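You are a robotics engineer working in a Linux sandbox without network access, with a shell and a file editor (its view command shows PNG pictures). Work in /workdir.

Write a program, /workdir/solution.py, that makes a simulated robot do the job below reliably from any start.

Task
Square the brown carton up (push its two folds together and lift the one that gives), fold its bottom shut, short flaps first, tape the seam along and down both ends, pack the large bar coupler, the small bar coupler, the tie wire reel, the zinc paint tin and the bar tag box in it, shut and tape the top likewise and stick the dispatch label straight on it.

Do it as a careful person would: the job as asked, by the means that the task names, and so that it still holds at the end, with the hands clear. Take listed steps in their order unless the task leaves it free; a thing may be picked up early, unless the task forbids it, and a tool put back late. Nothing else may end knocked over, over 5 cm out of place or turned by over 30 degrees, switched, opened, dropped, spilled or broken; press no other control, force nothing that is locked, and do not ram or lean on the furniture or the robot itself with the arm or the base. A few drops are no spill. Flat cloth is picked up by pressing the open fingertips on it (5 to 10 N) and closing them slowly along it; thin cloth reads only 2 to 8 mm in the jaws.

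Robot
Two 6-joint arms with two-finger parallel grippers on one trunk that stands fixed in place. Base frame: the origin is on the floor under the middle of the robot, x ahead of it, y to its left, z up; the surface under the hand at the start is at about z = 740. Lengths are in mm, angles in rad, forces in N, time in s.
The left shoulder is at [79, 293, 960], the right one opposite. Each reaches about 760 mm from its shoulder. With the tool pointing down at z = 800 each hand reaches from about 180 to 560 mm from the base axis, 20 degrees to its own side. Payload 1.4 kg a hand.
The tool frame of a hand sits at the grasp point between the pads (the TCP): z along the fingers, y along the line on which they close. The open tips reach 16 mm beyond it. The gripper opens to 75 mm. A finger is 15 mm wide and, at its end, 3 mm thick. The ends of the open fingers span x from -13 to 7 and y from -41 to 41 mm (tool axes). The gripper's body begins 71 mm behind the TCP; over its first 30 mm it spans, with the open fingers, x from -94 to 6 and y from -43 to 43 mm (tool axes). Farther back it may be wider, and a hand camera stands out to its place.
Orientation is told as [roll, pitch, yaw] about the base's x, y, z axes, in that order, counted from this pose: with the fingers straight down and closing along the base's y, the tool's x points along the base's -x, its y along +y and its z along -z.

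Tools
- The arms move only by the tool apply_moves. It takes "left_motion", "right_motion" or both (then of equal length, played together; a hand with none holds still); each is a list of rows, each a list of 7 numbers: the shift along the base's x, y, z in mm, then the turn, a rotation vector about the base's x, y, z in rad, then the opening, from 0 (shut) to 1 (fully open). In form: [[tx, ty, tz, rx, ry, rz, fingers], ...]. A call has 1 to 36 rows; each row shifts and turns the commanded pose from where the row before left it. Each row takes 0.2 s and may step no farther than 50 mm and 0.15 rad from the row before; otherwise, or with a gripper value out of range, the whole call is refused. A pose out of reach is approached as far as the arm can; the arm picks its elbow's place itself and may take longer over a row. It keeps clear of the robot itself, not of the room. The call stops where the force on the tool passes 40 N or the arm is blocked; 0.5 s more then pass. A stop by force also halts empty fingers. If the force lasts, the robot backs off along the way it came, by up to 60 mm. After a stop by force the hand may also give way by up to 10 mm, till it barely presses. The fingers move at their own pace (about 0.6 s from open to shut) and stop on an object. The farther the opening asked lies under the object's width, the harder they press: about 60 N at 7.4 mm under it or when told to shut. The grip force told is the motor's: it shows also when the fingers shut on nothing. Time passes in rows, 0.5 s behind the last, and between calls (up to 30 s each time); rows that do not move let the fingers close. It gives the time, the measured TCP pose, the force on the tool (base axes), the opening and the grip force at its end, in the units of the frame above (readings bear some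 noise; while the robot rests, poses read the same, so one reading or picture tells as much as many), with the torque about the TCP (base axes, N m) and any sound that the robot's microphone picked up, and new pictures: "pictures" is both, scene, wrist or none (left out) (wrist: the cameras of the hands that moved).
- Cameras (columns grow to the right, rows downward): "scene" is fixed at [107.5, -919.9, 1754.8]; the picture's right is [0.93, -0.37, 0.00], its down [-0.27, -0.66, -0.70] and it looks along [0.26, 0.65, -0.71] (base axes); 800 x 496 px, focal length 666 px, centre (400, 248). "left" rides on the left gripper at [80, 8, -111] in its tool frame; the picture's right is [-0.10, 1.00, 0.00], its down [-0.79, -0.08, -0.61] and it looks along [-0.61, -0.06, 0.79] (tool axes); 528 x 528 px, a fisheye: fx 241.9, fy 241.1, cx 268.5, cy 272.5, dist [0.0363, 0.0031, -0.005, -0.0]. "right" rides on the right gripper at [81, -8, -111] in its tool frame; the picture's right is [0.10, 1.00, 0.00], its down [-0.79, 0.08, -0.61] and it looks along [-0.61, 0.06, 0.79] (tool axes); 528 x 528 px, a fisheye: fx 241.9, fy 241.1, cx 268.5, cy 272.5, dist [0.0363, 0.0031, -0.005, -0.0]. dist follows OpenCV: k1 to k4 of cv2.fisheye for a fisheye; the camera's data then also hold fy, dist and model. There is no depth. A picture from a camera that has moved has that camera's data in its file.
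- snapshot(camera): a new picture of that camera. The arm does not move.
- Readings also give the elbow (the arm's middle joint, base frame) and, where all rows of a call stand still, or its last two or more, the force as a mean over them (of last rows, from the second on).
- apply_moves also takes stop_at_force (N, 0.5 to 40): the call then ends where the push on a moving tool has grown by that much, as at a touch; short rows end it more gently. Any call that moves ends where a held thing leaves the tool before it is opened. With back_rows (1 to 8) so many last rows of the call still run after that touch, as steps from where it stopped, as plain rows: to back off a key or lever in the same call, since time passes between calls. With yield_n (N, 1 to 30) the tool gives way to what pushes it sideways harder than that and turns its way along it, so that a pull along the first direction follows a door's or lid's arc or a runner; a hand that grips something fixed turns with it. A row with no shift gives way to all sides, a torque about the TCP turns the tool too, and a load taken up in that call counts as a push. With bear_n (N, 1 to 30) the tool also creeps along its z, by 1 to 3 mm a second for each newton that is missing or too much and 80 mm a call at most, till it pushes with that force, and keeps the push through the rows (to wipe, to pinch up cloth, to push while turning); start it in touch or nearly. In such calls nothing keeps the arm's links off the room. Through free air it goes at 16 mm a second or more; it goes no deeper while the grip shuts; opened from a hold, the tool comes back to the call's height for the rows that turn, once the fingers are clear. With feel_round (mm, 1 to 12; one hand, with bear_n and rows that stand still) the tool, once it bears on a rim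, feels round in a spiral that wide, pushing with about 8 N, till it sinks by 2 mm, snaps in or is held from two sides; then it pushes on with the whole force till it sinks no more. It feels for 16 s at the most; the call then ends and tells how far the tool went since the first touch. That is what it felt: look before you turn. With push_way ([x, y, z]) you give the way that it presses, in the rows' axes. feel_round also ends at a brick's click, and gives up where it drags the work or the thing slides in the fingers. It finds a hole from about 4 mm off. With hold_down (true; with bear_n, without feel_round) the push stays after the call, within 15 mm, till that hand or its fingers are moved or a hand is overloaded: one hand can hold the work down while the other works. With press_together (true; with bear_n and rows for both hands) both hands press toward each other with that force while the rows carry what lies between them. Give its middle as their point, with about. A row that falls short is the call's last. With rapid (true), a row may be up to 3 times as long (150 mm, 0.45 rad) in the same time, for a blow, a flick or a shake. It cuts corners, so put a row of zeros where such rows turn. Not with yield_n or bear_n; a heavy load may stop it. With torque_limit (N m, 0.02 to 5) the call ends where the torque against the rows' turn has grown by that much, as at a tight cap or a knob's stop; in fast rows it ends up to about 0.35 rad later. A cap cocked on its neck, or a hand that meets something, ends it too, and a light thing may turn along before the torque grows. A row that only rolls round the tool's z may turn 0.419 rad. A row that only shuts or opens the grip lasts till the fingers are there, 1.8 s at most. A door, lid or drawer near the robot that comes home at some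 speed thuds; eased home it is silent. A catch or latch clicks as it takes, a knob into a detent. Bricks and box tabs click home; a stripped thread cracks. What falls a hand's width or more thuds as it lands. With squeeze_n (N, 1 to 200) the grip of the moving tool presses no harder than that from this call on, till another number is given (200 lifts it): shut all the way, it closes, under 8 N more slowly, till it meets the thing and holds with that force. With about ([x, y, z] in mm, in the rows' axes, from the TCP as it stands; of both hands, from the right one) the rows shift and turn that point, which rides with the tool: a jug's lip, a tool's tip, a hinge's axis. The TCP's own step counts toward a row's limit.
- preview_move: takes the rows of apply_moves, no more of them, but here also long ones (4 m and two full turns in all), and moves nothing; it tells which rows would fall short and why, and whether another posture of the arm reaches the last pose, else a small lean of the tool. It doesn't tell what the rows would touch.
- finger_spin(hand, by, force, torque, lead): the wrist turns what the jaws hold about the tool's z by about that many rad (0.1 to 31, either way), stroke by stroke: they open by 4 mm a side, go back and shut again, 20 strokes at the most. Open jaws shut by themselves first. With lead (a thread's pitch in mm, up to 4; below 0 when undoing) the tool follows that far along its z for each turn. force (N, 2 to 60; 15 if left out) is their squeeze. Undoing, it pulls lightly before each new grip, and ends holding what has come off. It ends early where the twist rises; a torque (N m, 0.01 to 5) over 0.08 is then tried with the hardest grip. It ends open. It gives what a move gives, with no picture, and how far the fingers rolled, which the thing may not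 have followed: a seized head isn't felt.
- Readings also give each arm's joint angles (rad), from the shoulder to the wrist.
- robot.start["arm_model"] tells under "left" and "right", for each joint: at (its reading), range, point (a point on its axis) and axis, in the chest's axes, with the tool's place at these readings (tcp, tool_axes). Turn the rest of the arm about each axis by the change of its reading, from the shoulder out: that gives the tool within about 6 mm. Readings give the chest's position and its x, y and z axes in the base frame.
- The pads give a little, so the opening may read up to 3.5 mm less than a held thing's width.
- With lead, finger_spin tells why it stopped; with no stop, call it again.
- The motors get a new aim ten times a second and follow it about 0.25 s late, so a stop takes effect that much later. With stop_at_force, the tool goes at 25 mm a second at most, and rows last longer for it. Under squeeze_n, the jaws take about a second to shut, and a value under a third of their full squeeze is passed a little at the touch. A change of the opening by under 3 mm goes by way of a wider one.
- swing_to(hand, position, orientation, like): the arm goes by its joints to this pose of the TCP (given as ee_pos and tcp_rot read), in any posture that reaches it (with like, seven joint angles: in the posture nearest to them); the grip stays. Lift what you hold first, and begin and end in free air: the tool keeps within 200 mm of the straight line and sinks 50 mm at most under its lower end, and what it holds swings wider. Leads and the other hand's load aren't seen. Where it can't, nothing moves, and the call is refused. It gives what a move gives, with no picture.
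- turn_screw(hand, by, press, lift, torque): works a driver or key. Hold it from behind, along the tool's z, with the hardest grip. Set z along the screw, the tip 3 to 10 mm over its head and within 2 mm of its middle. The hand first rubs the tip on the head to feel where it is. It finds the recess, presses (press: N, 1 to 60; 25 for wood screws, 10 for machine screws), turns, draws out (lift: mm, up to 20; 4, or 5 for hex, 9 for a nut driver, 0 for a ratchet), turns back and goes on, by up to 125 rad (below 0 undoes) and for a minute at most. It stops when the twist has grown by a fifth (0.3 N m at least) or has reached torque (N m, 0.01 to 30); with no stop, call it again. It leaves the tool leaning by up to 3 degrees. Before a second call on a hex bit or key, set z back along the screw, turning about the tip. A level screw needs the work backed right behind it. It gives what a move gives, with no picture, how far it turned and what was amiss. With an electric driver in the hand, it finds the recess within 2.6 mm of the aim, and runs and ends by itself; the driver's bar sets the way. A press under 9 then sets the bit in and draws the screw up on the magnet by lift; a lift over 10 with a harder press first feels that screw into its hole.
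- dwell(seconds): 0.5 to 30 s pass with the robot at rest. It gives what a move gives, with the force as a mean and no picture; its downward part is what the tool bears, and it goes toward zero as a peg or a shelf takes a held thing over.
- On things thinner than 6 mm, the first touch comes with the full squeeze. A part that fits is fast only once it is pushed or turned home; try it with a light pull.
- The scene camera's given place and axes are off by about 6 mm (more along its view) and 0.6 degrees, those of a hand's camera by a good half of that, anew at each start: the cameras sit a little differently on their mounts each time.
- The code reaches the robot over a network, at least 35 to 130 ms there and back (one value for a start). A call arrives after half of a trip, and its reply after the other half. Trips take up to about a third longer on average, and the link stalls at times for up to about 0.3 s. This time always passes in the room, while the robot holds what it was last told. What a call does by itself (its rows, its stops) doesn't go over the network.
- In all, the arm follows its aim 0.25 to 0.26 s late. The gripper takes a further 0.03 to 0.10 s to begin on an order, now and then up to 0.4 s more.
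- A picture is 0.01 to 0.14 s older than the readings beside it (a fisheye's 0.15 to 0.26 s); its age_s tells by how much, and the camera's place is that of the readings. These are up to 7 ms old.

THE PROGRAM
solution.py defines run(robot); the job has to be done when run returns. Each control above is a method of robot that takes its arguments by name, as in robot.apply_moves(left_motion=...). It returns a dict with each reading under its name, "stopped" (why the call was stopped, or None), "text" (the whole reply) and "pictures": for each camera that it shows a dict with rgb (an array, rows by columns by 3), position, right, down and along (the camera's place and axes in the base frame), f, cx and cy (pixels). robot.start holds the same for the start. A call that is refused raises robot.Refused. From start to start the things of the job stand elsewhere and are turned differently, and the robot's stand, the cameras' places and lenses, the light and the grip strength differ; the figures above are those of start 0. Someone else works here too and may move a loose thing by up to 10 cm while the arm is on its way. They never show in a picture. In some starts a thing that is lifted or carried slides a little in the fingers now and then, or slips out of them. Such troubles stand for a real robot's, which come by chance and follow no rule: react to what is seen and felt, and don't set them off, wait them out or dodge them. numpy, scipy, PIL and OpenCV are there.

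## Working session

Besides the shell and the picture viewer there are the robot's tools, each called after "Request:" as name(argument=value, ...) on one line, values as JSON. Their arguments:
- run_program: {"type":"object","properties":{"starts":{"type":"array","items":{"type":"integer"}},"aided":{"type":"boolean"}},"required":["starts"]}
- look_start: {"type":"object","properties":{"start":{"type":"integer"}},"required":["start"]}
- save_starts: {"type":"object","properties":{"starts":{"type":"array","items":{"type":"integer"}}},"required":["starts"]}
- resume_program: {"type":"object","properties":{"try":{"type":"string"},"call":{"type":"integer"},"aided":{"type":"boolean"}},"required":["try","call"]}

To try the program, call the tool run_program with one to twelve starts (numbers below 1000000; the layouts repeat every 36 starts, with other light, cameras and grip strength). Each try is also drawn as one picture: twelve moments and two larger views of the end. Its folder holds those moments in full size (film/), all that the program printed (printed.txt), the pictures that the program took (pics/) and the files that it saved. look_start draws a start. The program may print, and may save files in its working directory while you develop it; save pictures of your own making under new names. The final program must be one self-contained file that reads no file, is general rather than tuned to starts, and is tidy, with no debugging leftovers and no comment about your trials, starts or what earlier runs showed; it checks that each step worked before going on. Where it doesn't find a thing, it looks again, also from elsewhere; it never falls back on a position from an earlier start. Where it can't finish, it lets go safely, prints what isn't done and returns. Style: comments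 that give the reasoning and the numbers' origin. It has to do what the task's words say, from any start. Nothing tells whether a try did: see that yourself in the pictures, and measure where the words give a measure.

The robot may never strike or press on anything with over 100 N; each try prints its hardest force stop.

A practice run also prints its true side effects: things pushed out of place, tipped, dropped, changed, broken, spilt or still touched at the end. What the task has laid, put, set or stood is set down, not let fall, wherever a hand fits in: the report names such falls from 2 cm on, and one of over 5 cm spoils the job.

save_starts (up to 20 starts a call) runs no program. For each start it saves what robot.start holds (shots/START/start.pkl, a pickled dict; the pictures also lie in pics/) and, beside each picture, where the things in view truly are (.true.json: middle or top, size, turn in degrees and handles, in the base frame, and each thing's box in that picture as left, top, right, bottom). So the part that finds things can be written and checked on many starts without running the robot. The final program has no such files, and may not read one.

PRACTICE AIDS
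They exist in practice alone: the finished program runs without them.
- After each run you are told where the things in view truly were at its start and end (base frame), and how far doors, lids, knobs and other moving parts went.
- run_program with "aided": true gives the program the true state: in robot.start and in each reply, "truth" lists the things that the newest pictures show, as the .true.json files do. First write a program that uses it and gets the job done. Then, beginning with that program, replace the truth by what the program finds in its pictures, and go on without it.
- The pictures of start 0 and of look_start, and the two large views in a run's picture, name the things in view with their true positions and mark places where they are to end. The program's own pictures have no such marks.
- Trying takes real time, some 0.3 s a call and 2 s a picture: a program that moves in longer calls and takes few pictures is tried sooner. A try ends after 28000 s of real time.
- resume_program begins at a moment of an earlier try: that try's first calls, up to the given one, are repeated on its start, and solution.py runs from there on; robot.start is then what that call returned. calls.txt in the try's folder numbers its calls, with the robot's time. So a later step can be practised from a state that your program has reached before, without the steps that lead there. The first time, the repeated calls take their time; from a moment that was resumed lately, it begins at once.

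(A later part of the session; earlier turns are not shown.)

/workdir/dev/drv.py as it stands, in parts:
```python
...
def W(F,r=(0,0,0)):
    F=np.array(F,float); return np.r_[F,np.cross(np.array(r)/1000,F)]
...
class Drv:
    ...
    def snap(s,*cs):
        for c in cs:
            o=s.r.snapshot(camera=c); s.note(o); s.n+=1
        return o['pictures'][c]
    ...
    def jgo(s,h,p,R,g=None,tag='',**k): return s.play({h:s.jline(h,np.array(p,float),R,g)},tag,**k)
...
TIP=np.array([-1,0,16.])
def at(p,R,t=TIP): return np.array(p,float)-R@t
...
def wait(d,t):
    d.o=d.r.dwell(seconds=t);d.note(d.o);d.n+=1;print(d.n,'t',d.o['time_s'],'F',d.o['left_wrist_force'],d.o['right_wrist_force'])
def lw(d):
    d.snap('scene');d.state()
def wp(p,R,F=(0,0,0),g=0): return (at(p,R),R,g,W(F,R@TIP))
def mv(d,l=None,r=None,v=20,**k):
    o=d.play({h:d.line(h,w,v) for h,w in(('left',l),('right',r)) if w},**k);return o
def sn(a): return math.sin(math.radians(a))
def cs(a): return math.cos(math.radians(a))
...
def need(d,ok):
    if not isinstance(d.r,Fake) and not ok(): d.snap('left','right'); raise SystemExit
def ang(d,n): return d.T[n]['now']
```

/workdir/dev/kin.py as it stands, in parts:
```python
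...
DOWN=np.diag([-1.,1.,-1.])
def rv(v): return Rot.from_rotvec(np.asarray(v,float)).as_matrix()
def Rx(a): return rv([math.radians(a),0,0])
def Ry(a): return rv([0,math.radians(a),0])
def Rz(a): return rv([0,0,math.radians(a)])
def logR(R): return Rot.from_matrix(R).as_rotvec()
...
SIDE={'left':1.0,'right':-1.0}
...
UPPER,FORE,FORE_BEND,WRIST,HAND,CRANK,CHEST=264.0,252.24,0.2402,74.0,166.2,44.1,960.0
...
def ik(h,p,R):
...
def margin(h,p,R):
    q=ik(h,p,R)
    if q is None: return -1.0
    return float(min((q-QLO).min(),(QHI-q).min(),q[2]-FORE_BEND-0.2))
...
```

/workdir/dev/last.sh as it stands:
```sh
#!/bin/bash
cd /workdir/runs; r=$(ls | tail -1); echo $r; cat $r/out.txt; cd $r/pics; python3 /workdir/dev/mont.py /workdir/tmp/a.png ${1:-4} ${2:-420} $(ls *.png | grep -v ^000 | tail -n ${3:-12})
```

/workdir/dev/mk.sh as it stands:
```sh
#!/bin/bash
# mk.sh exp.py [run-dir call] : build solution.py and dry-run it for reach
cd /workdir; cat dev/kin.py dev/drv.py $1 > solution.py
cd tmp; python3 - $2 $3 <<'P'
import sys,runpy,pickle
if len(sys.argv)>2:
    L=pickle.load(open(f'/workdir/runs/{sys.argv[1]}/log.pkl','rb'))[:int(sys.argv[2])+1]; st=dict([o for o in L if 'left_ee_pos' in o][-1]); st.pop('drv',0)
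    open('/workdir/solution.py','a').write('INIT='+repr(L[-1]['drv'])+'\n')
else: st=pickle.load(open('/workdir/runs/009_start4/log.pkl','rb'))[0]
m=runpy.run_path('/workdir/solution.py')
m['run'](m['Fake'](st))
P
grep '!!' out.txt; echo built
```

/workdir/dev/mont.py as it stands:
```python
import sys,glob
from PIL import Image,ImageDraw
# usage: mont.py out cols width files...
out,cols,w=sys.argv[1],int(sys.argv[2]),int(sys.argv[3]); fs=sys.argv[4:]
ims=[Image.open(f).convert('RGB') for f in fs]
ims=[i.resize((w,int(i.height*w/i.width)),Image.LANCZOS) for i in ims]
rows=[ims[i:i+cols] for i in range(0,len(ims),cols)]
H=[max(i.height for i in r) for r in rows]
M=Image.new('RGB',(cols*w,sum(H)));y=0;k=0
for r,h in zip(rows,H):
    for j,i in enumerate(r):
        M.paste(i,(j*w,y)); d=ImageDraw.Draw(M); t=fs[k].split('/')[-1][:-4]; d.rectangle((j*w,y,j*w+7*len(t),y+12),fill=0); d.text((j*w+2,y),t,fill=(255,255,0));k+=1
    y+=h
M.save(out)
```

View /workdir/tmp/a.png

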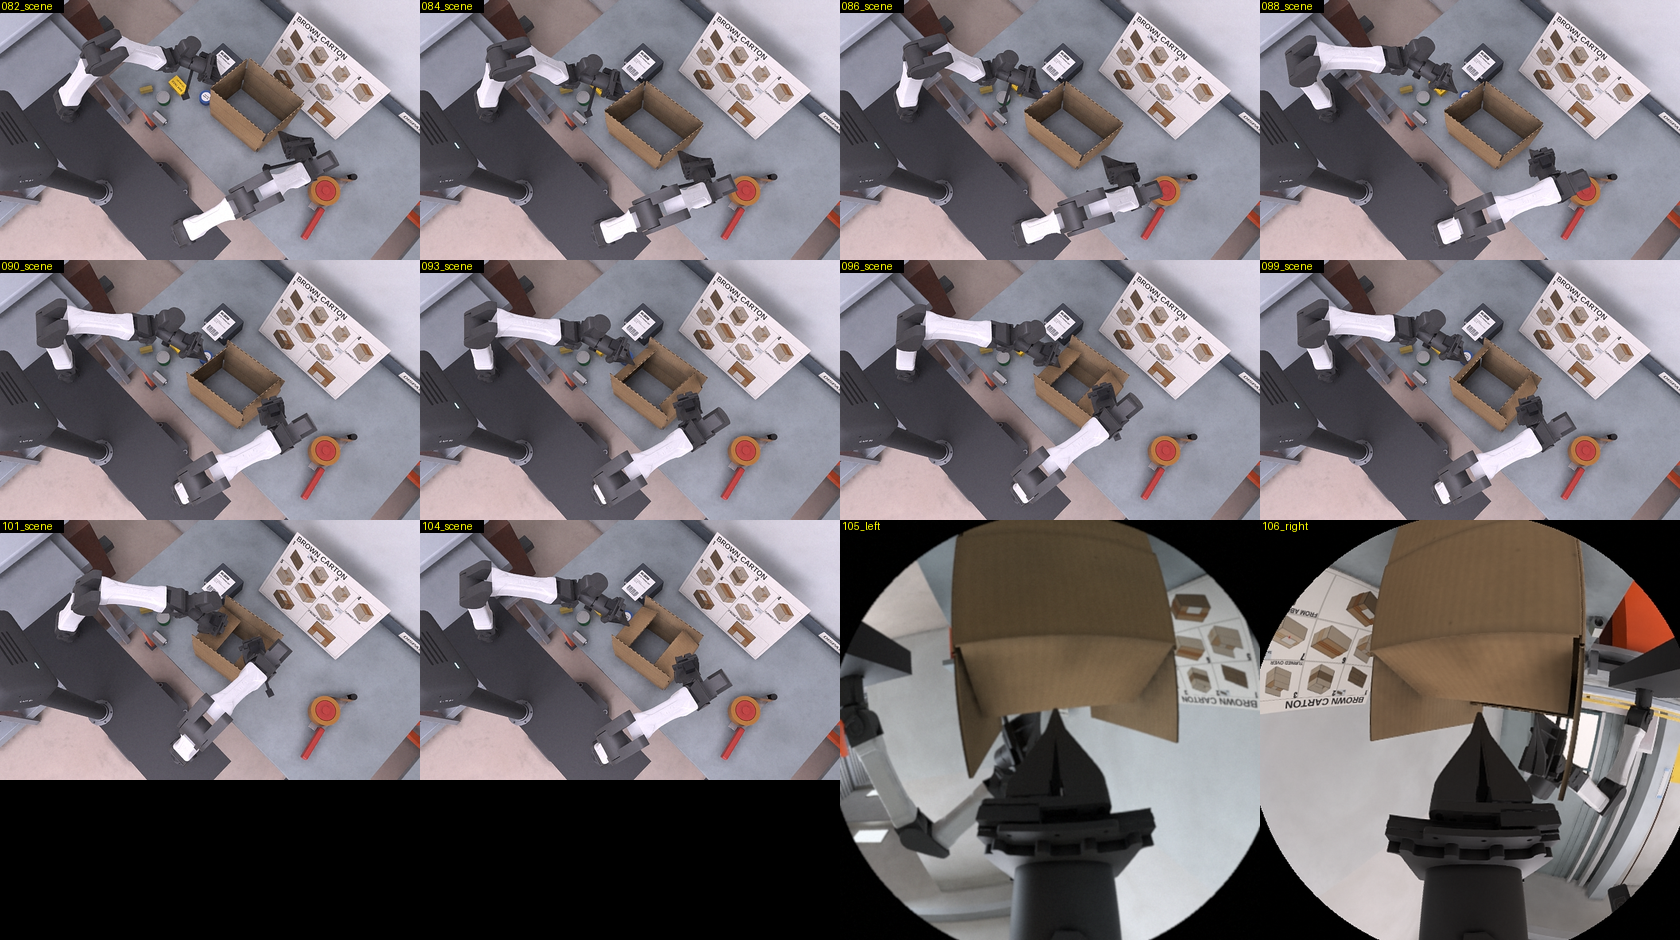

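```bash
cd /workdir
cat >> dev/drv.py <<'E'
def frame(d,df):
    """box frame from truth: origin = middle of the upper rim, x away from robot, y to the left"""
    if isinstance(d.r,Fake): c,yaw=np.array(df[:3],float),df[3]
    else:
        l,r=np.array(d.T['left wall']['centre']),np.array(d.T['right wall']['centre']);c=(l+r)/2+[0,0,51];yaw=math.degrees(math.atan2(r[0]-l[0],l[1]-r[1]))
    print('   frame',c,round(yaw,1))
    return (lambda x,y,z:c+Rz(yaw)@np.array([x,y,z],float)),Rz(yaw)
E
cat > dev/p17.py <<'E'
def exp(d):
    B,Y=frame(d,[452.5,-162.5,927,8.3])
    RL=Rz(-85)@Ry(-35)@DOWN; RR=Rz(45)@Ry(-40)@DOWN
    def S(a,f=0,o=0,r=70):
        out=[]
        for s,R,y in((1,RL,50),(-1,RR,-50)):
            n=np.array([-s*cs(a),0,-sn(a)])
            out.append(wp(B(s*(87-r*sn(a)),y,r*cs(a))-Y@n*(5+o),R,Y@n*f))
        return out
    def go(*h,v=12): mv(d,[a for a,b in h],[b for a,b in h],v=v);lw(d)
    go([wp(B(0,100,120),RL),wp(B(0,-100,120),RR)],S(0,0,25,120),S(0,0,20),v=30)
    for a in(15,30,50,70): go(*[S(x,x/30) for x in np.linspace(a-12,a,4)])
    d.snap('left','right')
E
bash dev/mk.sh dev/p17.py 034_start4 86
```

```text
builtTraceback (most recent call last):
  File "<stdin>", line 7, in <module>
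  File "/workdir/solution.py", line 166, in run
    try: exp(d)
         ~~~^^^
  File "/workdir/solution.py", line 206, in exp
    go([wp(B(0,100,120),RL),wp(B(0,-100,120),RR)],S(0,0,25,120),S(0,0,20),v=30)
    ~~^^^^^^^^^^^^^^^^^^^^^^^^^^^^^^^^^^^^^^^^^^^^^^^^^^^^^^^^^^^^^^^^^^^^^^^^^
  File "/workdir/solution.py", line 205, in go
    def go(*h,v=12): mv(d,[a for a,b in h],[b for a,b in h],v=v);lw(d)
                     ~~^^^^^^^^^^^^^^^^^^^^^^^^^^^^^^^^^^^^^^^^^
  File "/workdir/solution.py", line 180, in mv
    o=d.play({h:d.line(h,w,v) for h,w in(('left',l),('right',r)) if w},**k);return o
  File "/workdir/solution.py", line 106, in play
    m=min(margin(h,*tocmd(h,p,R,w)) for p,R,g,w in paths[h])
  File "/workdir/solution.py", line 106, in <genexpr>
    m=min(margin(h,*tocmd(h,p,R,w)) for p,R,g,w in paths[h])
                    ~~~~~^^^^^^^^^
  File "/workdir/solution.py", line 82, in tocmd
    if q is None: raise ValueError(f'unreachable {h} {p}')
                  ^^^^^^^^^^^^^^^^^^^^^^^^^^^^^^^^^^^^^^^^
ValueError: unreachable left [ 437.2  -53.6 1059.5]
```

```bash
cd /workdir; cat >> dev/drv.py <<'E'
from scipy.optimize import minimize
def near(h,p,R,m=.15,t=TIP):
    def mg(v):
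        Q=rv(v)@R; P=p-Q@t
        if ik(h,P,Q) is None:
            w=P-HAND*Q[:,2]-CRANK*Q[:,0]-[60,300*SIDE[h],CHEST]; return -.3-np.linalg.norm(w)/500
        return margin(h,P,Q)
    if mg(np.zeros(3))>=m: return R
    r=minimize(lambda v:v@v+10*max(0,m-mg(v)),np.zeros(3),method='Nelder-Mead',options=dict(initial_simplex=np.r_[np.zeros((1,3)),np.eye(3)*.3]))
    return rv(r.x)@R
E
python3 - <<'E'
exec(open('dev/kin.py').read());exec(open('dev/drv.py').read())
for p in([560,-100,1000],[500,-100,980],[450,-110,940],[450,-60,940]):
  for R in(Rz(-85)@Ry(-35)@DOWN,Rz(-85)@Ry(-35)@Rz(90)@DOWN,Rz(-85)@Ry(-35)@Rz(-90)@DOWN):
    Q=near('left',np.array(p,float),R);print(p,Q[:,2]*10,Q[:,0]*10,round(math.degrees(np.linalg.norm(logR(Q@R.T)))),ik('left',at(p,Q),Q))
E
```

```text
[560, -100, 1000] [ 3.2 -7.4 -5.9] [ 0.3  6.3 -7.7] 23 [ 0.6  0.9  0.6  0.8  1.1 -0.6]
[560, -100, 1000] [ 3.6 -7.1 -6. ] [-9.3 -3.2 -1.9] 24 [0.5 1.  0.6 0.7 1.1 0.9]
[560, -100, 1000] [ 2.4 -6.4 -7.3] [ 9.   4.3 -0.8] 22 [ 0.6  0.9  0.6  1.   1.2 -1.9]
[500, -100, 980] [ 1.8 -6.7 -7.2] [-0.3  7.3 -6.8] 11 [ 0.6  0.9  0.6  1.   1.1 -0.7]
[500, -100, 980] [ 2.  -6.5 -7.3] [-9.8 -1.9 -1. ] 11 [0.5 1.  0.6 1.  1.1 0.9]
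[500, -100, 980] [ 1.8 -6.  -7.8] [ 9.2  3.9 -0.8] 19 [ 0.7  0.7  1.   0.8  1.2 -1.9]
[450, -110, 940] [ 0.5 -5.7 -8.2] [-0.7  8.1 -5.8] 0 [ 0.7  1.   0.6  1.1  1.2 -0.7]
[450, -110, 940] [ 0.5 -5.7 -8.2] [-10.   -0.9  -0. ] 0 [0.6 1.  0.6 1.1 1.1 0.8]
[450, -110, 940] [ 1.6 -5.9 -8. ] [ 9.4  3.3 -0.5] 15 [ 0.8  0.6  1.4  0.6  1.3 -1.9]
[450, -60, 940] [ 0.5 -5.7 -8.2] [-0.7  8.2 -5.7] 0 [ 0.6  0.7  1.   1.   1.1 -0.7]
[450, -60, 940] [ 0.5 -5.7 -8.2] [-10.   -0.9  -0. ] 0 [0.5 0.8 0.9 1.  1.1 0.7]
[450, -60, 940] [ 1.9 -5.8 -7.9] [ 9.2  3.9 -0.6] 19 [ 0.7  0.4  1.6  0.5  1.3 -1.9]
```

```bash
cd /workdir; cat >> dev/drv.py <<'E'
def wn(h,p,R,F=(0,0,0),g=0): return wp(p,near(h,np.array(p,float),R,.25),F,g)
E
cat > dev/p17.py <<'E'
def exp(d):
    B,Y=frame(d,[452.5,-162.5,927,8.3])
    RL=Rz(-85)@Ry(-35)@DOWN; RR=Rz(45)@Ry(-40)@DOWN
    def S(a,f=0,o=0,r=70):
        out=[]
        for h,s,R,y in(('left',1,RL,80),('right',-1,RR,-30)):
            n=np.array([-s*cs(a),0,-sn(a)])
            out.append(wn(h,B(s*(87-r*sn(a)),y,r*cs(a))-Y@n*(5+o),R,Y@n*f))
        return out
    def go(*h,v=12): mv(d,[a for a,b in h],[b for a,b in h],v=v);lw(d)
    go([wn('left',B(0,120,110),RL),wn('right',B(0,-100,120),RR)],S(0,0,25,110),S(0,0,20),v=30)
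    for a in(15,30,50,70): go(*[S(x,x/30) for x in np.linspace(a-12,a,4)])
    d.snap('left','right')
E
bash dev/mk.sh dev/p17.py 034_start4 86
```

```text
built
```

Request:
resume_program(try="034_start4", call=86, aided=true)

```text
start 4: the program ran to its end; ended at 114 s after 12 calls; force stops 0; side effects: wk carton front bottom is still touched; wk carton back bottom is still touched; picture: runs/035_start4/film.png
truly, at the start (base frame, mm): brown carton middle [460.0, -145.0, 742.0], turned -90.0 degrees; large bar coupler middle [297.0, 89.0, 756.0], turned -177.0 degrees; brown carton inside top [415.0, -145.0, 828.0], turned -90.0 degrees; small bar coupler middle [340.0, 220.0, 753.0], turned -120.0 degrees; tie wire reel middle [488.0, 22.0, 755.0], turned 95.0 degrees; zinc paint tin middle [362.0, 138.0, 760.0], turned 86.0 degrees; bar tag box middle [444.0, 137.0, 755.0], turned 88.0 degrees; dispatch label middle [605.0, 70.0, 815.0], turned -90.0 degrees; brown carton left bottom flap middle [370.0, -110.0, 749.0], turned to 0.0 degrees (shut 90.0, open 0.0); brown carton front bottom flap middle [366.0, -145.0, 742.0], turned to 0.0 degrees (shut 90.0, open 0.0); brown carton left wall middle [460.0, -110.0, 749.0], turned to 2.0 degrees (shut 90.0, open 0.0); label feeder middle [631.0, 70.0, 777.0], turned -90.0 degrees; brown carton back bottom flap middle [366.0, -315.0, 752.0], turned to 0.0 degrees (shut 90.0, open 0.0); brown carton left top flap middle [550.0, -110.0, 749.0], turned to 0.0 degrees (shut 90.0, open 0.0); brown carton back wall middle [460.0, -315.0, 752.0], turned to 178.0 degrees (shut 90.0, open 0.0); brown carton front top flap middle [554.0, -145.0, 742.0], turned to 0.0 degrees (shut 90.0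, open 0.0)
truly, at the end (base frame, mm): brown carton middle [446.0, -237.0, 876.0], turned -46.0 degrees; large bar coupler middle [297.0, 89.0, 756.0], turned -177.0 degrees; brown carton inside top [508.0, -177.0, 921.0], turned -46.0 degrees; small bar coupler middle [340.0, 220.0, 753.0], turned -120.0 degrees; tie wire reel middle [488.0, 22.0, 755.0], turned 95.0 degrees; zinc paint tin middle [362.0, 138.0, 760.0], turned 86.0 degrees; bar tag box middle [444.0, 137.0, 755.0], turned 88.0 degrees; dispatch label middle [605.0, 70.0, 815.0], turned -90.0 degrees; brown carton front bottom flap middle [448.0, -235.0, 970.0], turned to 3.8 degrees (shut 90.0, open 0.0); brown carton back bottom flap middle [569.0, -119.0, 970.0], turned to 3.7 degrees (shut 90.0, open 0.0); brown carton left bottom flap middle [448.0, -114.0, 950.0], turned to 52.0 degrees (shut 90.0, open 0.0); brown carton left wall middle [424.0, -89.0, 876.0], turned to 89.9 degrees (shut 90.0, open 0.0); brown carton right bottom flap middle [567.0, -238.0, 944.0], turned to 60.3 degrees (shut 90.0, open 0.0); brown carton back wall middle [571.0, -117.0, 876.0], turned to 90.1 degrees (shut 90.0, open 0.0); brown carton front top flap middle [444.0, -239.0, 783.0], turned to -2.7 degrees (shut 90.0, open 0.0); brown carton left top flap middle [424.0, -89.0, 786.0], turned to 0.0 degrees (shut 90.0, open 0.0)
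truly, parts that move: brown carton left bottom flap turns from 90 (shut) to 0 (open) degrees: 0 at the start, 0 to 95.4 on the way, 52 at the end; brown carton front bottom flap turns from 90 (shut) to 0 (open) degrees: 0 at the start, -3.7 to 3.8 on the way, 3.8 at the end; brown carton left wall turns from 90 (shut) to 0 (open) degrees: 2 at the start, 2 to 89.9 on the way, 89.9 at the end; brown carton back bottom flap turns from 90 (shut) to 0 (open) degrees: 0 at the start, -5.9 to 4.1 on the way, 3.7 at the end; brown carton left top flap turns from 90 (shut) to 0 (open) degrees: 0 at the start, 0 to 0 on the way, 0 at the end; brown carton back wall turns from 90 (shut) to 0 (open) degrees: 178 at the start, 90.1 to 178 on the way, 90.1 at the end; brown carton front top flap turns from 90 (shut) to 0 (open) degrees: 0 at the start, -2.7 to 1.3 on the way, -2.7 at the end; brown carton right wall turns from 90 (shut) to 0 (open) degrees: 82.1 at the start, 75.8 to 89.9 on the way, 89.9 at the end
```

```bash
cd /workdir; bash dev/last.sh 4 420 12
```

```text
035_start4
   frame [ 452.5 -162.5  927. ] 8.3
87  l tip 555,-65,1001 e 3,2,4 -0,-1,0 F 2,-1,1
87  r tip 345,-210,996 e -1,-2,-1 0,0,0 F 1,-1,1
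      carton [366.0, -171.0, 876.0] -82.0 90 bbf=-1 fbf=-2 lbf=52 rbf=60 btf=0? ftf=1 ltf=0? rtf=-0? bw=92.4 lw=87.6 rw=87.6
89  l tip 520,-69,996 e 6,4,0 -0,-1,1 F 0,0,1
89  r tip 378,-206,993 e -5,-3,-3 -0,1,0 F -3,-0,-2
      carton [382.0, -207.0, 876.0] -69.0 90 bbf=1 fbf=1 lbf=52 rbf=60 btf=0? ftf=1 ltf=0? rtf=-0? bw=91.9 lw=88.1 rw=88.1
91  l tip 507,-68,996 e 10,7,6 0,-2,1 F 5,1,2
91  r tip 392,-206,983 e -9,-5,-7 -1,2,-0 F -2,-2,-0
      carton [414.0, -236.0, 876.0] -54.0 90 bbf=4 fbf=3 lbf=52 rbf=60 btf=0? ftf=1 ltf=0? rtf=-0? bw=90.4 lw=89.6 rw=89.6
93  l tip 508,-64,996 e 29,14,19 -1,-6,3 F 6,2,6
93  r tip 407,-209,972 e -13,-11,-3 -2,3,-1 F -6,-4,3
      carton [436.0, -240.0, 876.0] -47.0 90 bbf=4 fbf=3 lbf=52 rbf=60 btf=0? ftf=0 ltf=0? rtf=-0? bw=90.4 lw=89.6 rw=89.6
95  l tip 513,-59,993 e 46,21,37 -1,-10,5 F 5,7,7
95  r tip 417,-209,958 e -17,-13,3 -2,3,-2 F -9,-6,7
      carton [445.0, -237.0, 876.0] -46.0 90 bbf=4 fbf=4 lbf=52 rbf=60 btf=0? ftf=-3 ltf=0? rtf=-0? bw=90.1 lw=89.9 rw=89.9
```

View /workdir/tmp/a.png

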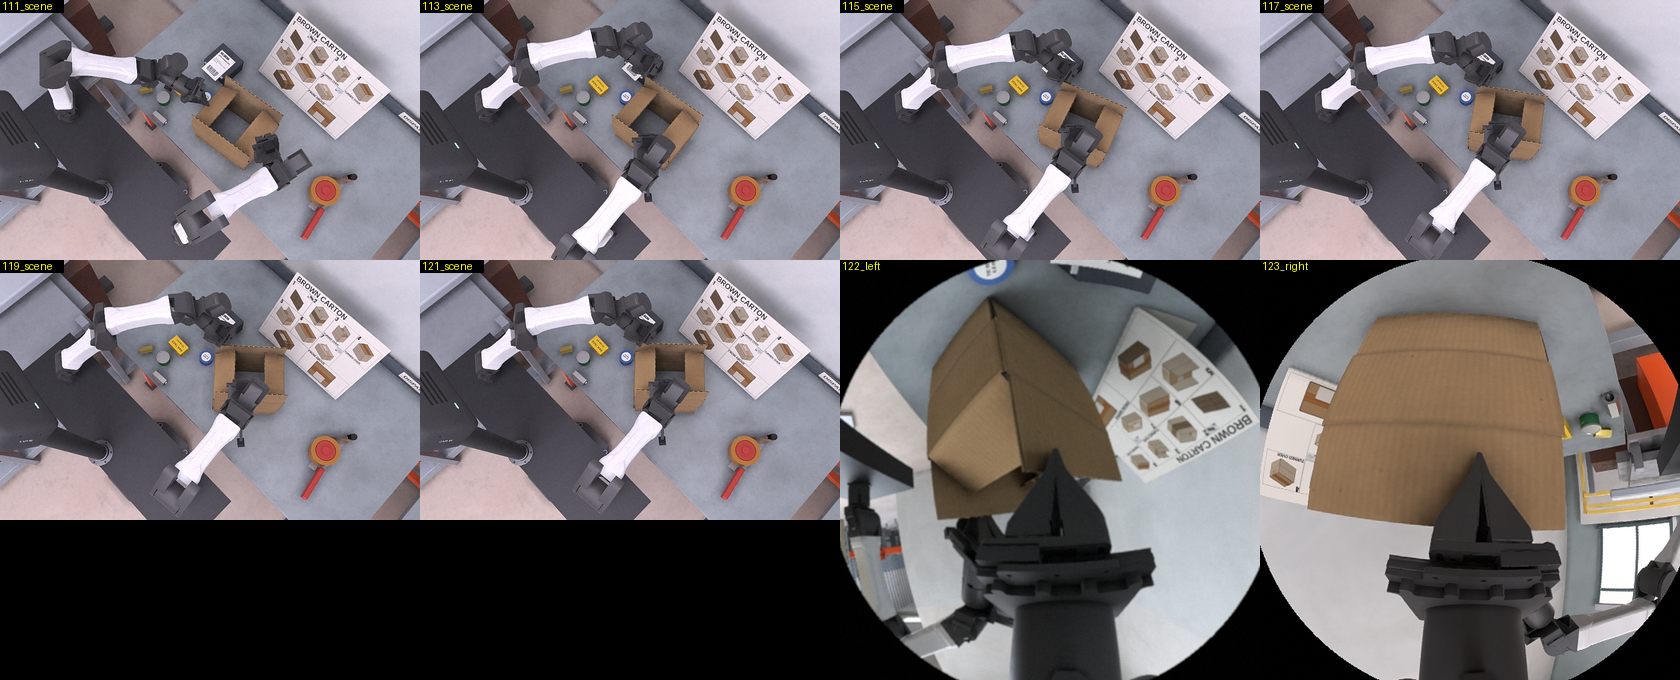

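```bash
cd /workdir
cat > dev/p18.py <<'E'
def exp(d):
    B,Y=frame(d,[452.5,-162.5,927,8.3])
    def go(*h,v=12): mv(d,[a for a,b in h],[b for a,b in h],v=v);lw(d)
    def S(a,f=0,o=0,r=62):
        out=[]
        for h,s in(('left',-1),('right',1)):
            R=Y@Rz(s*90)@Ry(-min(60,170-a))@DOWN
            n=Y@np.array([0,s*cs(a),-sn(a)])
            out.append(wn(h,B(-20,-s*(120-r*sn(a)),r*cs(a)-3.5)-n*(5+o),R,n*f))
        return out
    go(S(50,0,5),S(70,1),S(90,2),S(110,3),S(125,3.5))
    for a in(140,155,168): go(*[S(x,x*.028) for x in np.linspace(a-10,a,3)])
    d.snap('left','right')
    go(*[S(x,max(0,(x-90)*.05)) for x in np.linspace(160,60,11)],v=20);d.snap('left','right')
E
bash dev/mk.sh dev/p18.py 034_start4 86
```

```text
built
```

Request:
resume_program(try="034_start4", call=86, aided=true)

```text
start 4: the program ran to its end; ended at 117 s after 14 calls; force stops 0; side effects: none; picture: runs/036_start4/film.png
truly, at the start (base frame, mm): brown carton middle [460.0, -145.0, 742.0], turned -90.0 degrees; large bar coupler middle [297.0, 89.0, 756.0], turned -177.0 degrees; brown carton inside top [415.0, -145.0, 828.0], turned -90.0 degrees; small bar coupler middle [340.0, 220.0, 753.0], turned -120.0 degrees; tie wire reel middle [488.0, 22.0, 755.0], turned 95.0 degrees; zinc paint tin middle [362.0, 138.0, 760.0], turned 86.0 degrees; bar tag box middle [444.0, 137.0, 755.0], turned 88.0 degrees; dispatch label middle [605.0, 70.0, 815.0], turned -90.0 degrees; brown carton left bottom flap middle [370.0, -110.0, 749.0], turned to 0.0 degrees (shut 90.0, open 0.0); brown carton front bottom flap middle [366.0, -145.0, 742.0], turned to 0.0 degrees (shut 90.0, open 0.0); brown carton left wall middle [460.0, -110.0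, 749.0], turned to 2.0 degrees (shut 90.0, open 0.0); label feeder middle [631.0, 70.0, 777.0], turned -90.0 degrees; brown carton back bottom flap middle [366.0, -315.0, 752.0], turned to 0.0 degrees (shut 90.0, open 0.0); brown carton left top flap middle [550.0, -110.0, 749.0], turned to 0.0 degrees (shut 90.0, open 0.0); brown carton back wall middle [460.0, -315.0, 752.0], turned to 178.0 degrees (shut 90.0, open 0.0); brown carton front top flap middle [554.0, -145.0, 742.0], turned to 0.0 degrees (shut 90.0, open 0.0)
truly, at the end (base frame, mm): brown carton middle [368.0, -173.0, 876.0], turned -82.0 degrees; large bar coupler middle [297.0, 89.0, 756.0], turned -177.0 degrees; brown carton inside top [454.0, -161.0, 921.0], turned -82.0 degrees; small bar coupler middle [340.0, 220.0, 753.0], turned -120.0 degrees; zinc paint tin middle [362.0, 138.0, 760.0], turned 86.0 degrees; bar tag box middle [444.0, 137.0, 755.0], turned 88.0 degrees; dispatch label middle [605.0, 70.0, 815.0], turned -90.0 degrees; brown carton left bottom flap middle [442.0, -85.0, 912.0], turned to 105.1 degrees (shut 90.0, open 0.0); brown carton right bottom flap middle [468.0, -243.0, 912.0], turned to 105.4 degrees (shut 90.0, open 0.0); brown carton left wall middle [438.0, -43.0, 876.0], turned to 87.7 degrees (shut 90.0, open 0.0); brown carton right wall middle [472.0, -285.0, 876.0], turned to 87.7 degrees (shut 90.0, open 0.0); brown carton front bottom flap middle [367.0, -173.0, 970.0], turned to -1.4 degrees (shut 90.0, open 0.0); brown carton back bottom flap middle [542.0, -155.0, 970.0], turned to -1.4 degrees (shut 90.0, open 0.0); brown carton back wall middle [541.0, -155.0, 876.0], turned to 92.3 degrees (shut 90.0, open 0.0); brown carton left top flap middle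 [438.0, -43.0, 787.0], turned to 0.0 degrees (shut 90.0, open 0.0); brown carton right top flap middle [472.0, -285.0, 787.0], turned to -0.0 degrees (shut 90.0, open 0.0)
truly, parts that move: brown carton left bottom flap turns from 90 (shut) to 0 (open) degrees: 0 at the start, 0 to 170.9 on the way, 105.1 at the end; brown carton front bottom flap turns from 90 (shut) to 0 (open) degrees: 0 at the start, -1.5 to 0 on the way, -1.4 at the end; brown carton left wall turns from 90 (shut) to 0 (open) degrees: 2 at the start, 2 to 87.8 on the way, 87.7 at the end; brown carton back bottom flap turns from 90 (shut) to 0 (open) degrees: 0 at the start, -1.4 to 0 on the way, -1.4 at the end; brown carton left top flap turns from 90 (shut) to 0 (open) degrees: 0 at the start, 0 to 0 on the way, 0 at the end; brown carton back wall turns from 90 (shut) to 0 (open) degrees: 178 at the start, 92.2 to 178 on the way, 92.3 at the end; brown carton front top flap turns from 90 (shut) to 0 (open) degrees: 0 at the start, 0 to 1.1 on the way, 1.1 at the end; brown carton right bottom flap turns from 90 (shut) to 0 (open) degrees: 60.4 at the start, 60.4 to 172 on the way, 105.4 at the end
```

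```bash
cd /workdir; bash dev/last.sh 5 340 10
```

```text
036_start4
   frame [ 452.5 -162.5  927. ] 8.3
87  l tip 425,-97,895 e 2,3,3 -0,-0,0 F 1,-2,3
87  r tip 441,-233,892 e -1,-2,-0 0,0,-0 F -0,1,3
      carton [368.0, -175.0, 876.0] -82.0 90 bbf=-1 fbf=-2 lbf=125 rbf=126 btf=0? ftf=1 ltf=0 rtf=-0 bw=92.2 lw=87.8 rw=87.8
89  l tip 420,-86,879 e -2,4,-0 0,0,0 F 2,-4,2
89  r tip 443,-245,876 e -0,-4,-3 -0,0,0 F -1,3,1
      carton [368.0, -175.0, 876.0] -82.0 90 bbf=-1 fbf=-2 lbf=145 rbf=144 btf=0? ftf=1 ltf=0 rtf=-0 bw=92.2 lw=87.8 rw=87.8
91  l tip 418,-70,869 e -2,7,-1 1,1,1 F 2,-3,2
91  r tip 444,-261,866 e -2,-7,-4 -1,1,-0 F -3,3,-1
      carton [368.0, -175.0, 876.0] -82.0 90 bbf=-1 fbf=-2 lbf=164 rbf=161 btf=2 ftf=1 ltf=0 rtf=-0 bw=92.2 lw=87.8 rw=87.8
93  l tip 416,-60,865 e -1,4,2 1,0,-0 F -1,-2,2
93  r tip 446,-271,864 e -2,-4,-0 -0,1,-0 F -1,4,1
      carton [368.0, -172.0, 878.0] -82.0 90 bbf=-1 fbf=-2 lbf=171 rbf=172 btf=2? ftf=1 ltf=0 rtf=-0 bw=92.2 lw=87.7 rw=87.8
97  l tip 423,-98,953 e -0,-0,-5 1,0,0 F 0,-1,-1
97  r tip 442,-233,957 e -0,1,-2 -0,0,0 F -1,0,-1
      carton [368.0, -173.0, 876.0] -82.0 90 bbf=-1 fbf=-1 lbf=105 rbf=105 btf=2? ftf=1? ltf=0 rtf=-0? bw=92.3 lw=87.7 rw=87.7
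```

View /workdir/tmp/a.png

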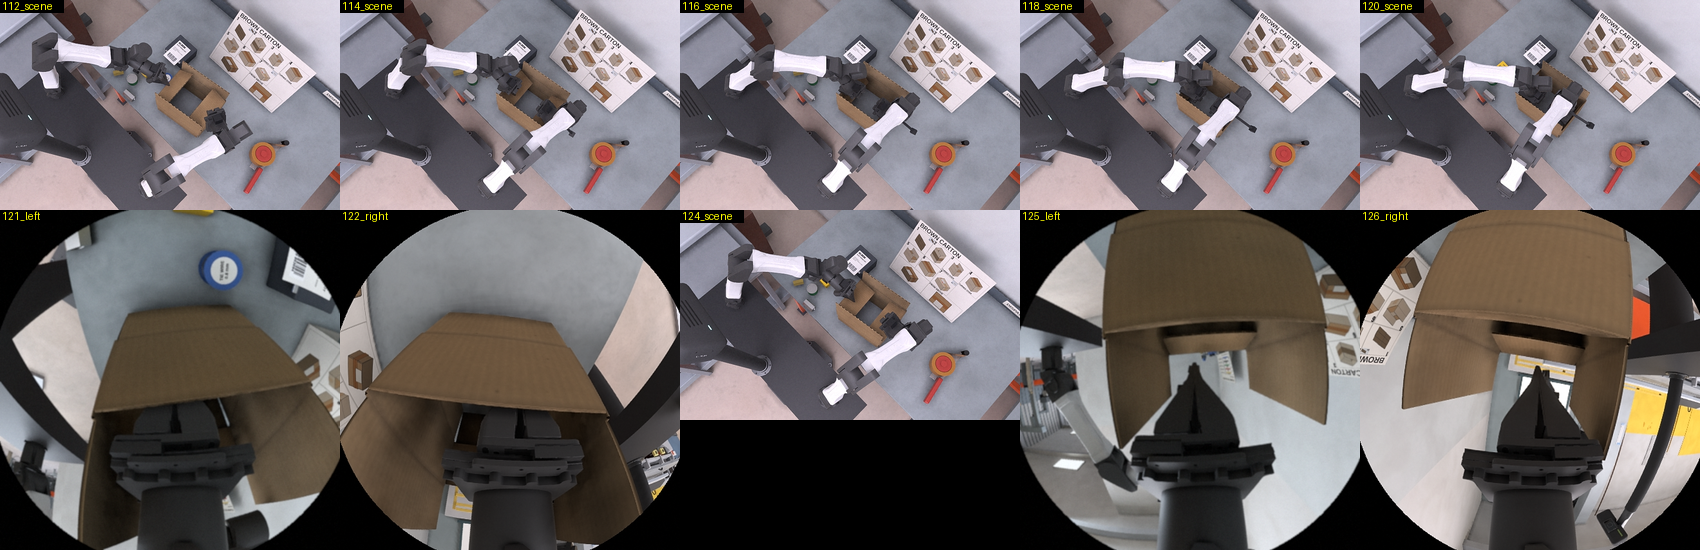

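```bash
cd /workdir
cat > dev/p17.py <<'E'
def exp(d):
    B,Y=frame(d,[455,-164,927,8.])
    RL=Rz(-85)@Ry(-40)@DOWN; RR=Rz(35)@Ry(-45)@DOWN
    def S(a,f=0,o=0,r=68):
        out=[]
        for h,s,R,y in(('left',1,RL,40+max(0,a-50)*.4),('right',-1,RR,35-max(0,a-50)*.4)):
            n=np.array([-s*cs(a),0,-sn(a)])
            out.append(wn(h,B(s*(87-r*sn(a)),y,r*cs(a))-Y@n*(5+o),R,Y@n*f))
        return out
    def go(*h,v=12): mv(d,[a for a,b in h],[b for a,b in h],v=v);lw(d)
    go([wn('left',B(0,100,110),RL),wn('right',B(0,-80,120),RR)],S(0,0,25,110),S(0,0,20),v=30)
    a0=0
    for a in(30,60,90,105): go(*[S(x,x/30) for x in np.linspace(a0,a,5)[1:]]);a0=a
    d.snap('left','right')
    go(S(80,1),S(60),S(40,0,5));d.snap('left','right')
E
bash dev/mk.sh dev/p17.py 036_start4 98
```

```text
built
```

Request:
resume_program(try="036_start4", call=98, aided=true)

```text
start 4: the program ran to its end; ended at 131 s after 16 calls; force stops 0; side effects: none; picture: runs/037_start4/film.png
truly, at the start (base frame, mm): brown carton middle [460.0, -145.0, 742.0], turned -90.0 degrees; large bar coupler middle [297.0, 89.0, 756.0], turned -177.0 degrees; brown carton inside top [415.0, -145.0, 828.0], turned -90.0 degrees; small bar coupler middle [340.0, 220.0, 753.0], turned -120.0 degrees; tie wire reel middle [488.0, 22.0, 755.0], turned 95.0 degrees; zinc paint tin middle [362.0, 138.0, 760.0], turned 86.0 degrees; bar tag box middle [444.0, 137.0, 755.0], turned 88.0 degrees; dispatch label middle [605.0, 70.0, 815.0], turned -90.0 degrees; brown carton left bottom flap middle [370.0, -110.0, 749.0], turned to 0.0 degrees (shut 90.0, open 0.0); brown carton front bottom flap middle [366.0, -145.0, 742.0], turned to 0.0 degrees (shut 90.0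, open 0.0); brown carton left wall middle [460.0, -110.0, 749.0], turned to 2.0 degrees (shut 90.0, open 0.0); label feeder middle [631.0, 70.0, 777.0], turned -90.0 degrees; brown carton back bottom flap middle [366.0, -315.0, 752.0], turned to 0.0 degrees (shut 90.0, open 0.0); brown carton left top flap middle [550.0, -110.0, 749.0], turned to 0.0 degrees (shut 90.0, open 0.0); brown carton back wall middle [460.0, -315.0, 752.0], turned to 178.0 degrees (shut 90.0, open 0.0); brown carton front top flap middle [554.0, -145.0, 742.0], turned to 0.0 degrees (shut 90.0, open 0.0)
truly, at the end (base frame, mm): brown carton middle [333.0, -206.0, 876.0], turned -69.0 degrees; large bar coupler middle [297.0, 89.0, 756.0], turned -177.0 degrees; small bar coupler middle [340.0, 220.0, 753.0], turned -120.0 degrees; tie wire reel middle [488.0, 22.0, 755.0], turned 95.0 degrees; zinc paint tin middle [362.0, 138.0, 760.0], turned 86.0 degrees; bar tag box middle [444.0, 137.0, 755.0], turned 88.0 degrees; brown carton back bottom flap middle [488.0, -153.0, 969.0], turned to 13.0 degrees (shut 90.0, open 0.0); brown carton front bottom flap middle [363.0, -194.0, 956.0], turned to 47.9 degrees (shut 90.0, open 0.0); brown carton left bottom flap middle [386.0, -104.0, 918.0], turned to 96.4 degrees (shut 90.0, open 0.0); brown carton back wall middle [498.0, -150.0, 876.0], turned to 92.3 degrees (shut 90.0, open 0.0); brown carton right bottom flap middle [445.0, -251.0, 919.0], turned to 96.2 degrees (shut 90.0, open 0.0); brown carton left wall middle [372.0, -64.0, 876.0], turned to 87.7 degrees (shut 90.0, open 0.0); brown carton right wall middle [459.0, -291.0, 876.0], turned to 87.7 degrees (shut 90.0, open 0.0); brown carton back top flap middle [498.0, -149.0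, 783.0], turned to -1.2 degrees (shut 90.0, open 0.0); brown carton left top flap middle [372.0, -64.0, 787.0], turned to 0.0 degrees (shut 90.0, open 0.0); brown carton front top flap middle [334.0, -205.0, 783.0], turned to 1.8 degrees (shut 90.0, open 0.0)
truly, parts that move: brown carton left bottom flap turns from 90 (shut) to 0 (open) degrees: 0 at the start, 0 to 170.9 on the way, 96.4 at the end; brown carton front bottom flap turns from 90 (shut) to 0 (open) degrees: 0 at the start, -1.5 to 90.4 on the way, 47.9 at the end; brown carton left wall turns from 90 (shut) to 0 (open) degrees: 2 at the start, 2 to 87.8 on the way, 87.7 at the end; brown carton back bottom flap turns from 90 (shut) to 0 (open) degrees: 0 at the start, -1.4 to 29.7 on the way, 13 at the end; brown carton left top flap turns from 90 (shut) to 0 (open) degrees: 0 at the start, 0 to 0 on the way, 0 at the end; brown carton back wall turns from 90 (shut) to 0 (open) degrees: 178 at the start, 92.2 to 178 on the way, 92.3 at the end; brown carton front top flap turns from 90 (shut) to 0 (open) degrees: 0 at the start, -0.2 to 10.5 on the way, 1.8 at the end; brown carton right bottom flap turns from 90 (shut) to 0 (open) degrees: 60.4 at the start, 60.4 to 172 on the way, 96.2 at the end
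```

```bash
cd /workdir; bash dev/last.sh 5 340 10
```

```text
037_start4
   frame [ 455. -164.  927.] 8.0
99  l tip 562,-108,999 e 1,1,4 -0,-0,-0 F -1,1,-0
99  r tip 337,-147,996 e -3,-2,1 0,-0,0 F 1,-1,1
      carton [368.0, -173.0, 876.0] -82.0 90 bbf=-1 fbf=-1 lbf=105 rbf=105 btf=2? ftf=1 ltf=0? rtf=-0? bw=92.3 lw=87.7 rw=87.7
101  l tip 528,-106,996 e 21,10,7 -0,-4,2 F 2,2,-1
101  r tip 382,-139,989 e -11,-2,0 0,1,1 F -5,-1,2
      carton [378.0, -178.0, 876.0] -77.0 90 bbf=13 fbf=14 lbf=104 rbf=104 btf=2? ftf=-0 ltf=0? rtf=-0? bw=92.3 lw=87.7 rw=87.7
103  l tip 514,-110,989 e 33,7,23 -2,-7,3 F 2,3,3
103  r tip 412,-133,972 e -9,5,7 1,1,1 F -5,-0,4
      carton [378.0, -178.0, 876.0] -77.0 90 bbf=23 fbf=42 lbf=104 rbf=104 btf=2? ftf=-0 ltf=0 rtf=-0? bw=92.3 lw=87.7 rw=87.7
105  l tip 511,-106,963 e 43,1,29 -3,-10,3 F 4,0,6
105  r tip 424,-133,941 e -9,14,8 3,1,2 F -3,2,5
      carton [372.0, -180.0, 876.0] -77.0 90 bbf=30 fbf=81 lbf=97 rbf=97 btf=-3 ftf=4 ltf=0 rtf=-0? bw=92.2 lw=87.8 rw=87.8
107  l tip 506,-103,949 e 38,-3,34 -3,-9,2 F 3,-0,10
107  r tip 438,-145,930 e 4,8,15 3,-2,1 F -0,0,6
      carton [360.0, -183.0, 875.0] -76.0 90 bbf=29 fbf=90 lbf=96 rbf=96 btf=-3 ftf=10 ltf=0 rtf=-0? bw=92.2 lw=87.8 rw=87.8
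111  l tip 500,-116,981 e 0,1,-4 1,0,0 F -4,2,-1
111  r tip 400,-138,983 e -0,-1,-2 -0,0,0 F -1,-0,-1
      carton [333.0, -206.0, 876.0] -69.0 90 bbf=13 fbf=48 lbf=96 rbf=96 btf=-1 ftf=10? ltf=0 rtf=-0? bw=92.3 lw=87.7 rw=87.7
```

View /workdir/tmp/a.png

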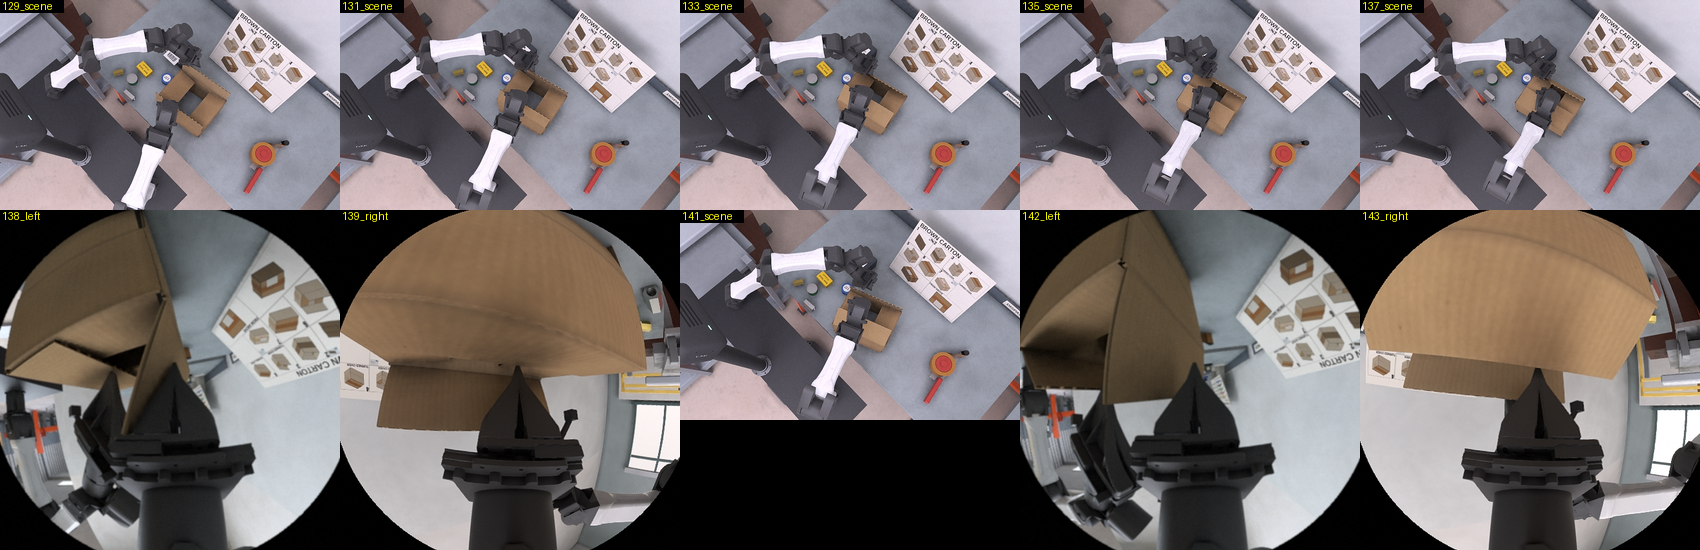

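```bash
cd /workdir
cat > dev/p19.py <<'E'
N=Ry(-90)@DOWN
def exp(d):
    B,Y=frame(d,[455,-164,927,8.])
    RL=Y@Rz(-90)@Ry(-45)@DOWN; RR=Y@Rz(35)@Ry(-50)@DOWN
    def S(a,f=0,o=0,r=70):
        out=[]
        for h,s,R,y in(('left',1,RL,50+max(0,a-60)*.6),('right',-1,RR,40-max(0,a-40)*.6)):
            n=np.array([-s*cs(a),0,-sn(a)]);g=.55 if s>0 else 0
            p=B(s*(87-r*sn(a)),y,r*cs(a))-Y@n*(3+o);t=TIP+[0,g*37.5,0];Q=near(h,p,R,.2,t)
            out.append((p-Q@t,Q,g,W(Y@n*f,Q@t)))
        return out
    def go(*h,v=12): mv(d,[a for a,b in h],[b for a,b in h],v=v);lw(d)
    go([wn('left',B(0,100,110),RL),wn('right',B(0,-80,120),RR)],S(0,0,20,110),S(0,0,15),v=30)
    a0=0
    for a in(30,60,90): go(*[S(x,min(x/10,1.5+x/40)) for x in np.linspace(a0,a,5)[1:]]);a0=a
    d.snap('left','right')
    mv(d,[wn('left',B(0,68,2),RL,(0,0,-8),.55)],[wn('right',B(-40,-30,60),RR)]);lw(d)
    d.snap('left','right')
    need(d,lambda:ang(d,'back bottom flap')>80 and ang(d,'front bottom flap')>80)
    G=Rz(-158)@DOWN
    d.jgo('right',[400,-420,1000],RR)
    d.jgo('right',[464,-595,860],G,.7)
    d.go('right',[464,-595,760],v=15)
    d.go('right',g=0);wait(d,1)
    d.go('right',[464,-595,850],v=10)
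    d.jgo('right',[500,-560,1030],Rx(-70)@N);d.snap('right');lw(d)
E
bash dev/mk.sh dev/p19.py 036_start4 98
```

```text
built
```

Request:
resume_program(try="036_start4", call=98, aided=true)

```text
start 4: the program ran to its end; ended at 128 s after 16 calls; force stops 0; side effects: wk carton left bottom is still touched; wk carton back bottom is still touched; picture: runs/038_start4/film.png
truly, at the start (base frame, mm): brown carton middle [460.0, -145.0, 742.0], turned -90.0 degrees; large bar coupler middle [297.0, 89.0, 756.0], turned -177.0 degrees; brown carton inside top [415.0, -145.0, 828.0], turned -90.0 degrees; small bar coupler middle [340.0, 220.0, 753.0], turned -120.0 degrees; tie wire reel middle [488.0, 22.0, 755.0], turned 95.0 degrees; zinc paint tin middle [362.0, 138.0, 760.0], turned 86.0 degrees; bar tag box middle [444.0, 137.0, 755.0], turned 88.0 degrees; dispatch label middle [605.0, 70.0, 815.0], turned -90.0 degrees; brown carton left bottom flap middle [370.0, -110.0, 749.0], turned to 0.0 degrees (shut 90.0, open 0.0); brown carton front bottom flap middle [366.0, -145.0, 742.0], turned to 0.0 degrees (shut 90.0, open 0.0); brown carton left wall middle [460.0, -110.0, 749.0], turned to 2.0 degrees (shut 90.0, open 0.0); label feeder middle [631.0, 70.0, 777.0], turned -90.0 degrees; brown carton back bottom flap middle [366.0, -315.0, 752.0], turned to 0.0 degrees (shut 90.0, open 0.0); brown carton left top flap middle [550.0, -110.0, 749.0], turned to 0.0 degrees (shut 90.0, open 0.0); brown carton back wall middle [460.0, -315.0, 752.0], turned to 178.0 degrees (shut 90.0, open 0.0); brown carton front top flap middle [554.0, -145.0, 742.0], turned to 0.0 degrees (shut 90.0, open 0.0)
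truly, at the end (base frame, mm): brown carton middle [335.0, -218.0, 876.0], turned -73.0 degrees; large bar coupler middle [297.0, 89.0, 756.0], turned -177.0 degrees; small bar coupler middle [340.0, 220.0, 753.0], turned -120.0 degrees; tie wire reel middle [488.0, 22.0, 755.0], turned 95.0 degrees; zinc paint tin middle [362.0, 138.0, 760.0], turned 86.0 degrees; bar tag box middle [444.0, 137.0, 755.0], turned 88.0 degrees; dispatch label middle [605.0, 70.0, 815.0], turned -90.0 degrees; brown carton front bottom flap middle [364.0, -209.0, 958.0], turned to 45.1 degrees (shut 90.0, open 0.0); brown carton left bottom flap middle [394.0, -116.0, 914.0], turned to 102.0 degrees (shut 90.0, open 0.0); brown carton left wall middle [382.0, -76.0, 876.0], turned to 90.0 degrees (shut 90.0, open 0.0); brown carton right bottom flap middle [441.0, -267.0, 919.0], turned to 96.1 degrees (shut 90.0, open 0.0); brown carton back bottom flap middle [499.0, -166.0, 970.0], turned to 1.5 degrees (shut 90.0, open 0.0); brown carton back wall middle [501.0, -166.0, 876.0], turned to 90.0 degrees (shut 90.0, open 0.0); brown carton right wall middle [454.0, -308.0, 876.0], turned to 90.0 degrees (shut 90.0, open 0.0); brown carton left top flap middle [382.0, -76.0, 786.0], turned to 0.0 degrees (shut 90.0, open 0.0); brown carton back top flap middle [502.0, -166.0, 783.0], turned to -2.5 degrees (shut 90.0, open 0.0)
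truly, parts that move: brown carton left bottom flap turns from 90 (shut) to 0 (open) degrees: 0 at the start, 0 to 105.1 on the way, 102 at the end; brown carton front bottom flap turns from 90 (shut) to 0 (open) degrees: 0 at the start, -1.4 to 88.2 on the way, 45.1 at the end; brown carton left wall turns from 90 (shut) to 0 (open) degrees: 2 at the start, 2 to 90 on the way, 90 at the end; brown carton back bottom flap turns from 90 (shut) to 0 (open) degrees: 0 at the start, -1.4 to 13.5 on the way, 1.5 at the end; brown carton left top flap turns from 90 (shut) to 0 (open) degrees: 0 at the start, 0 to 0 on the way, 0 at the end; brown carton back wall turns from 90 (shut) to 0 (open) degrees: 178 at the start, 90 to 178 on the way, 90 at the end; brown carton front top flap turns from 90 (shut) to 0 (open) degrees: 0 at the start, 0 to 4.6 on the way, 4.6 at the end; brown carton right bottom flap turns from 90 (shut) to 0 (open) degrees: 105.4 at the start, 96.1 to 105.4 on the way, 96.1 at the end
```

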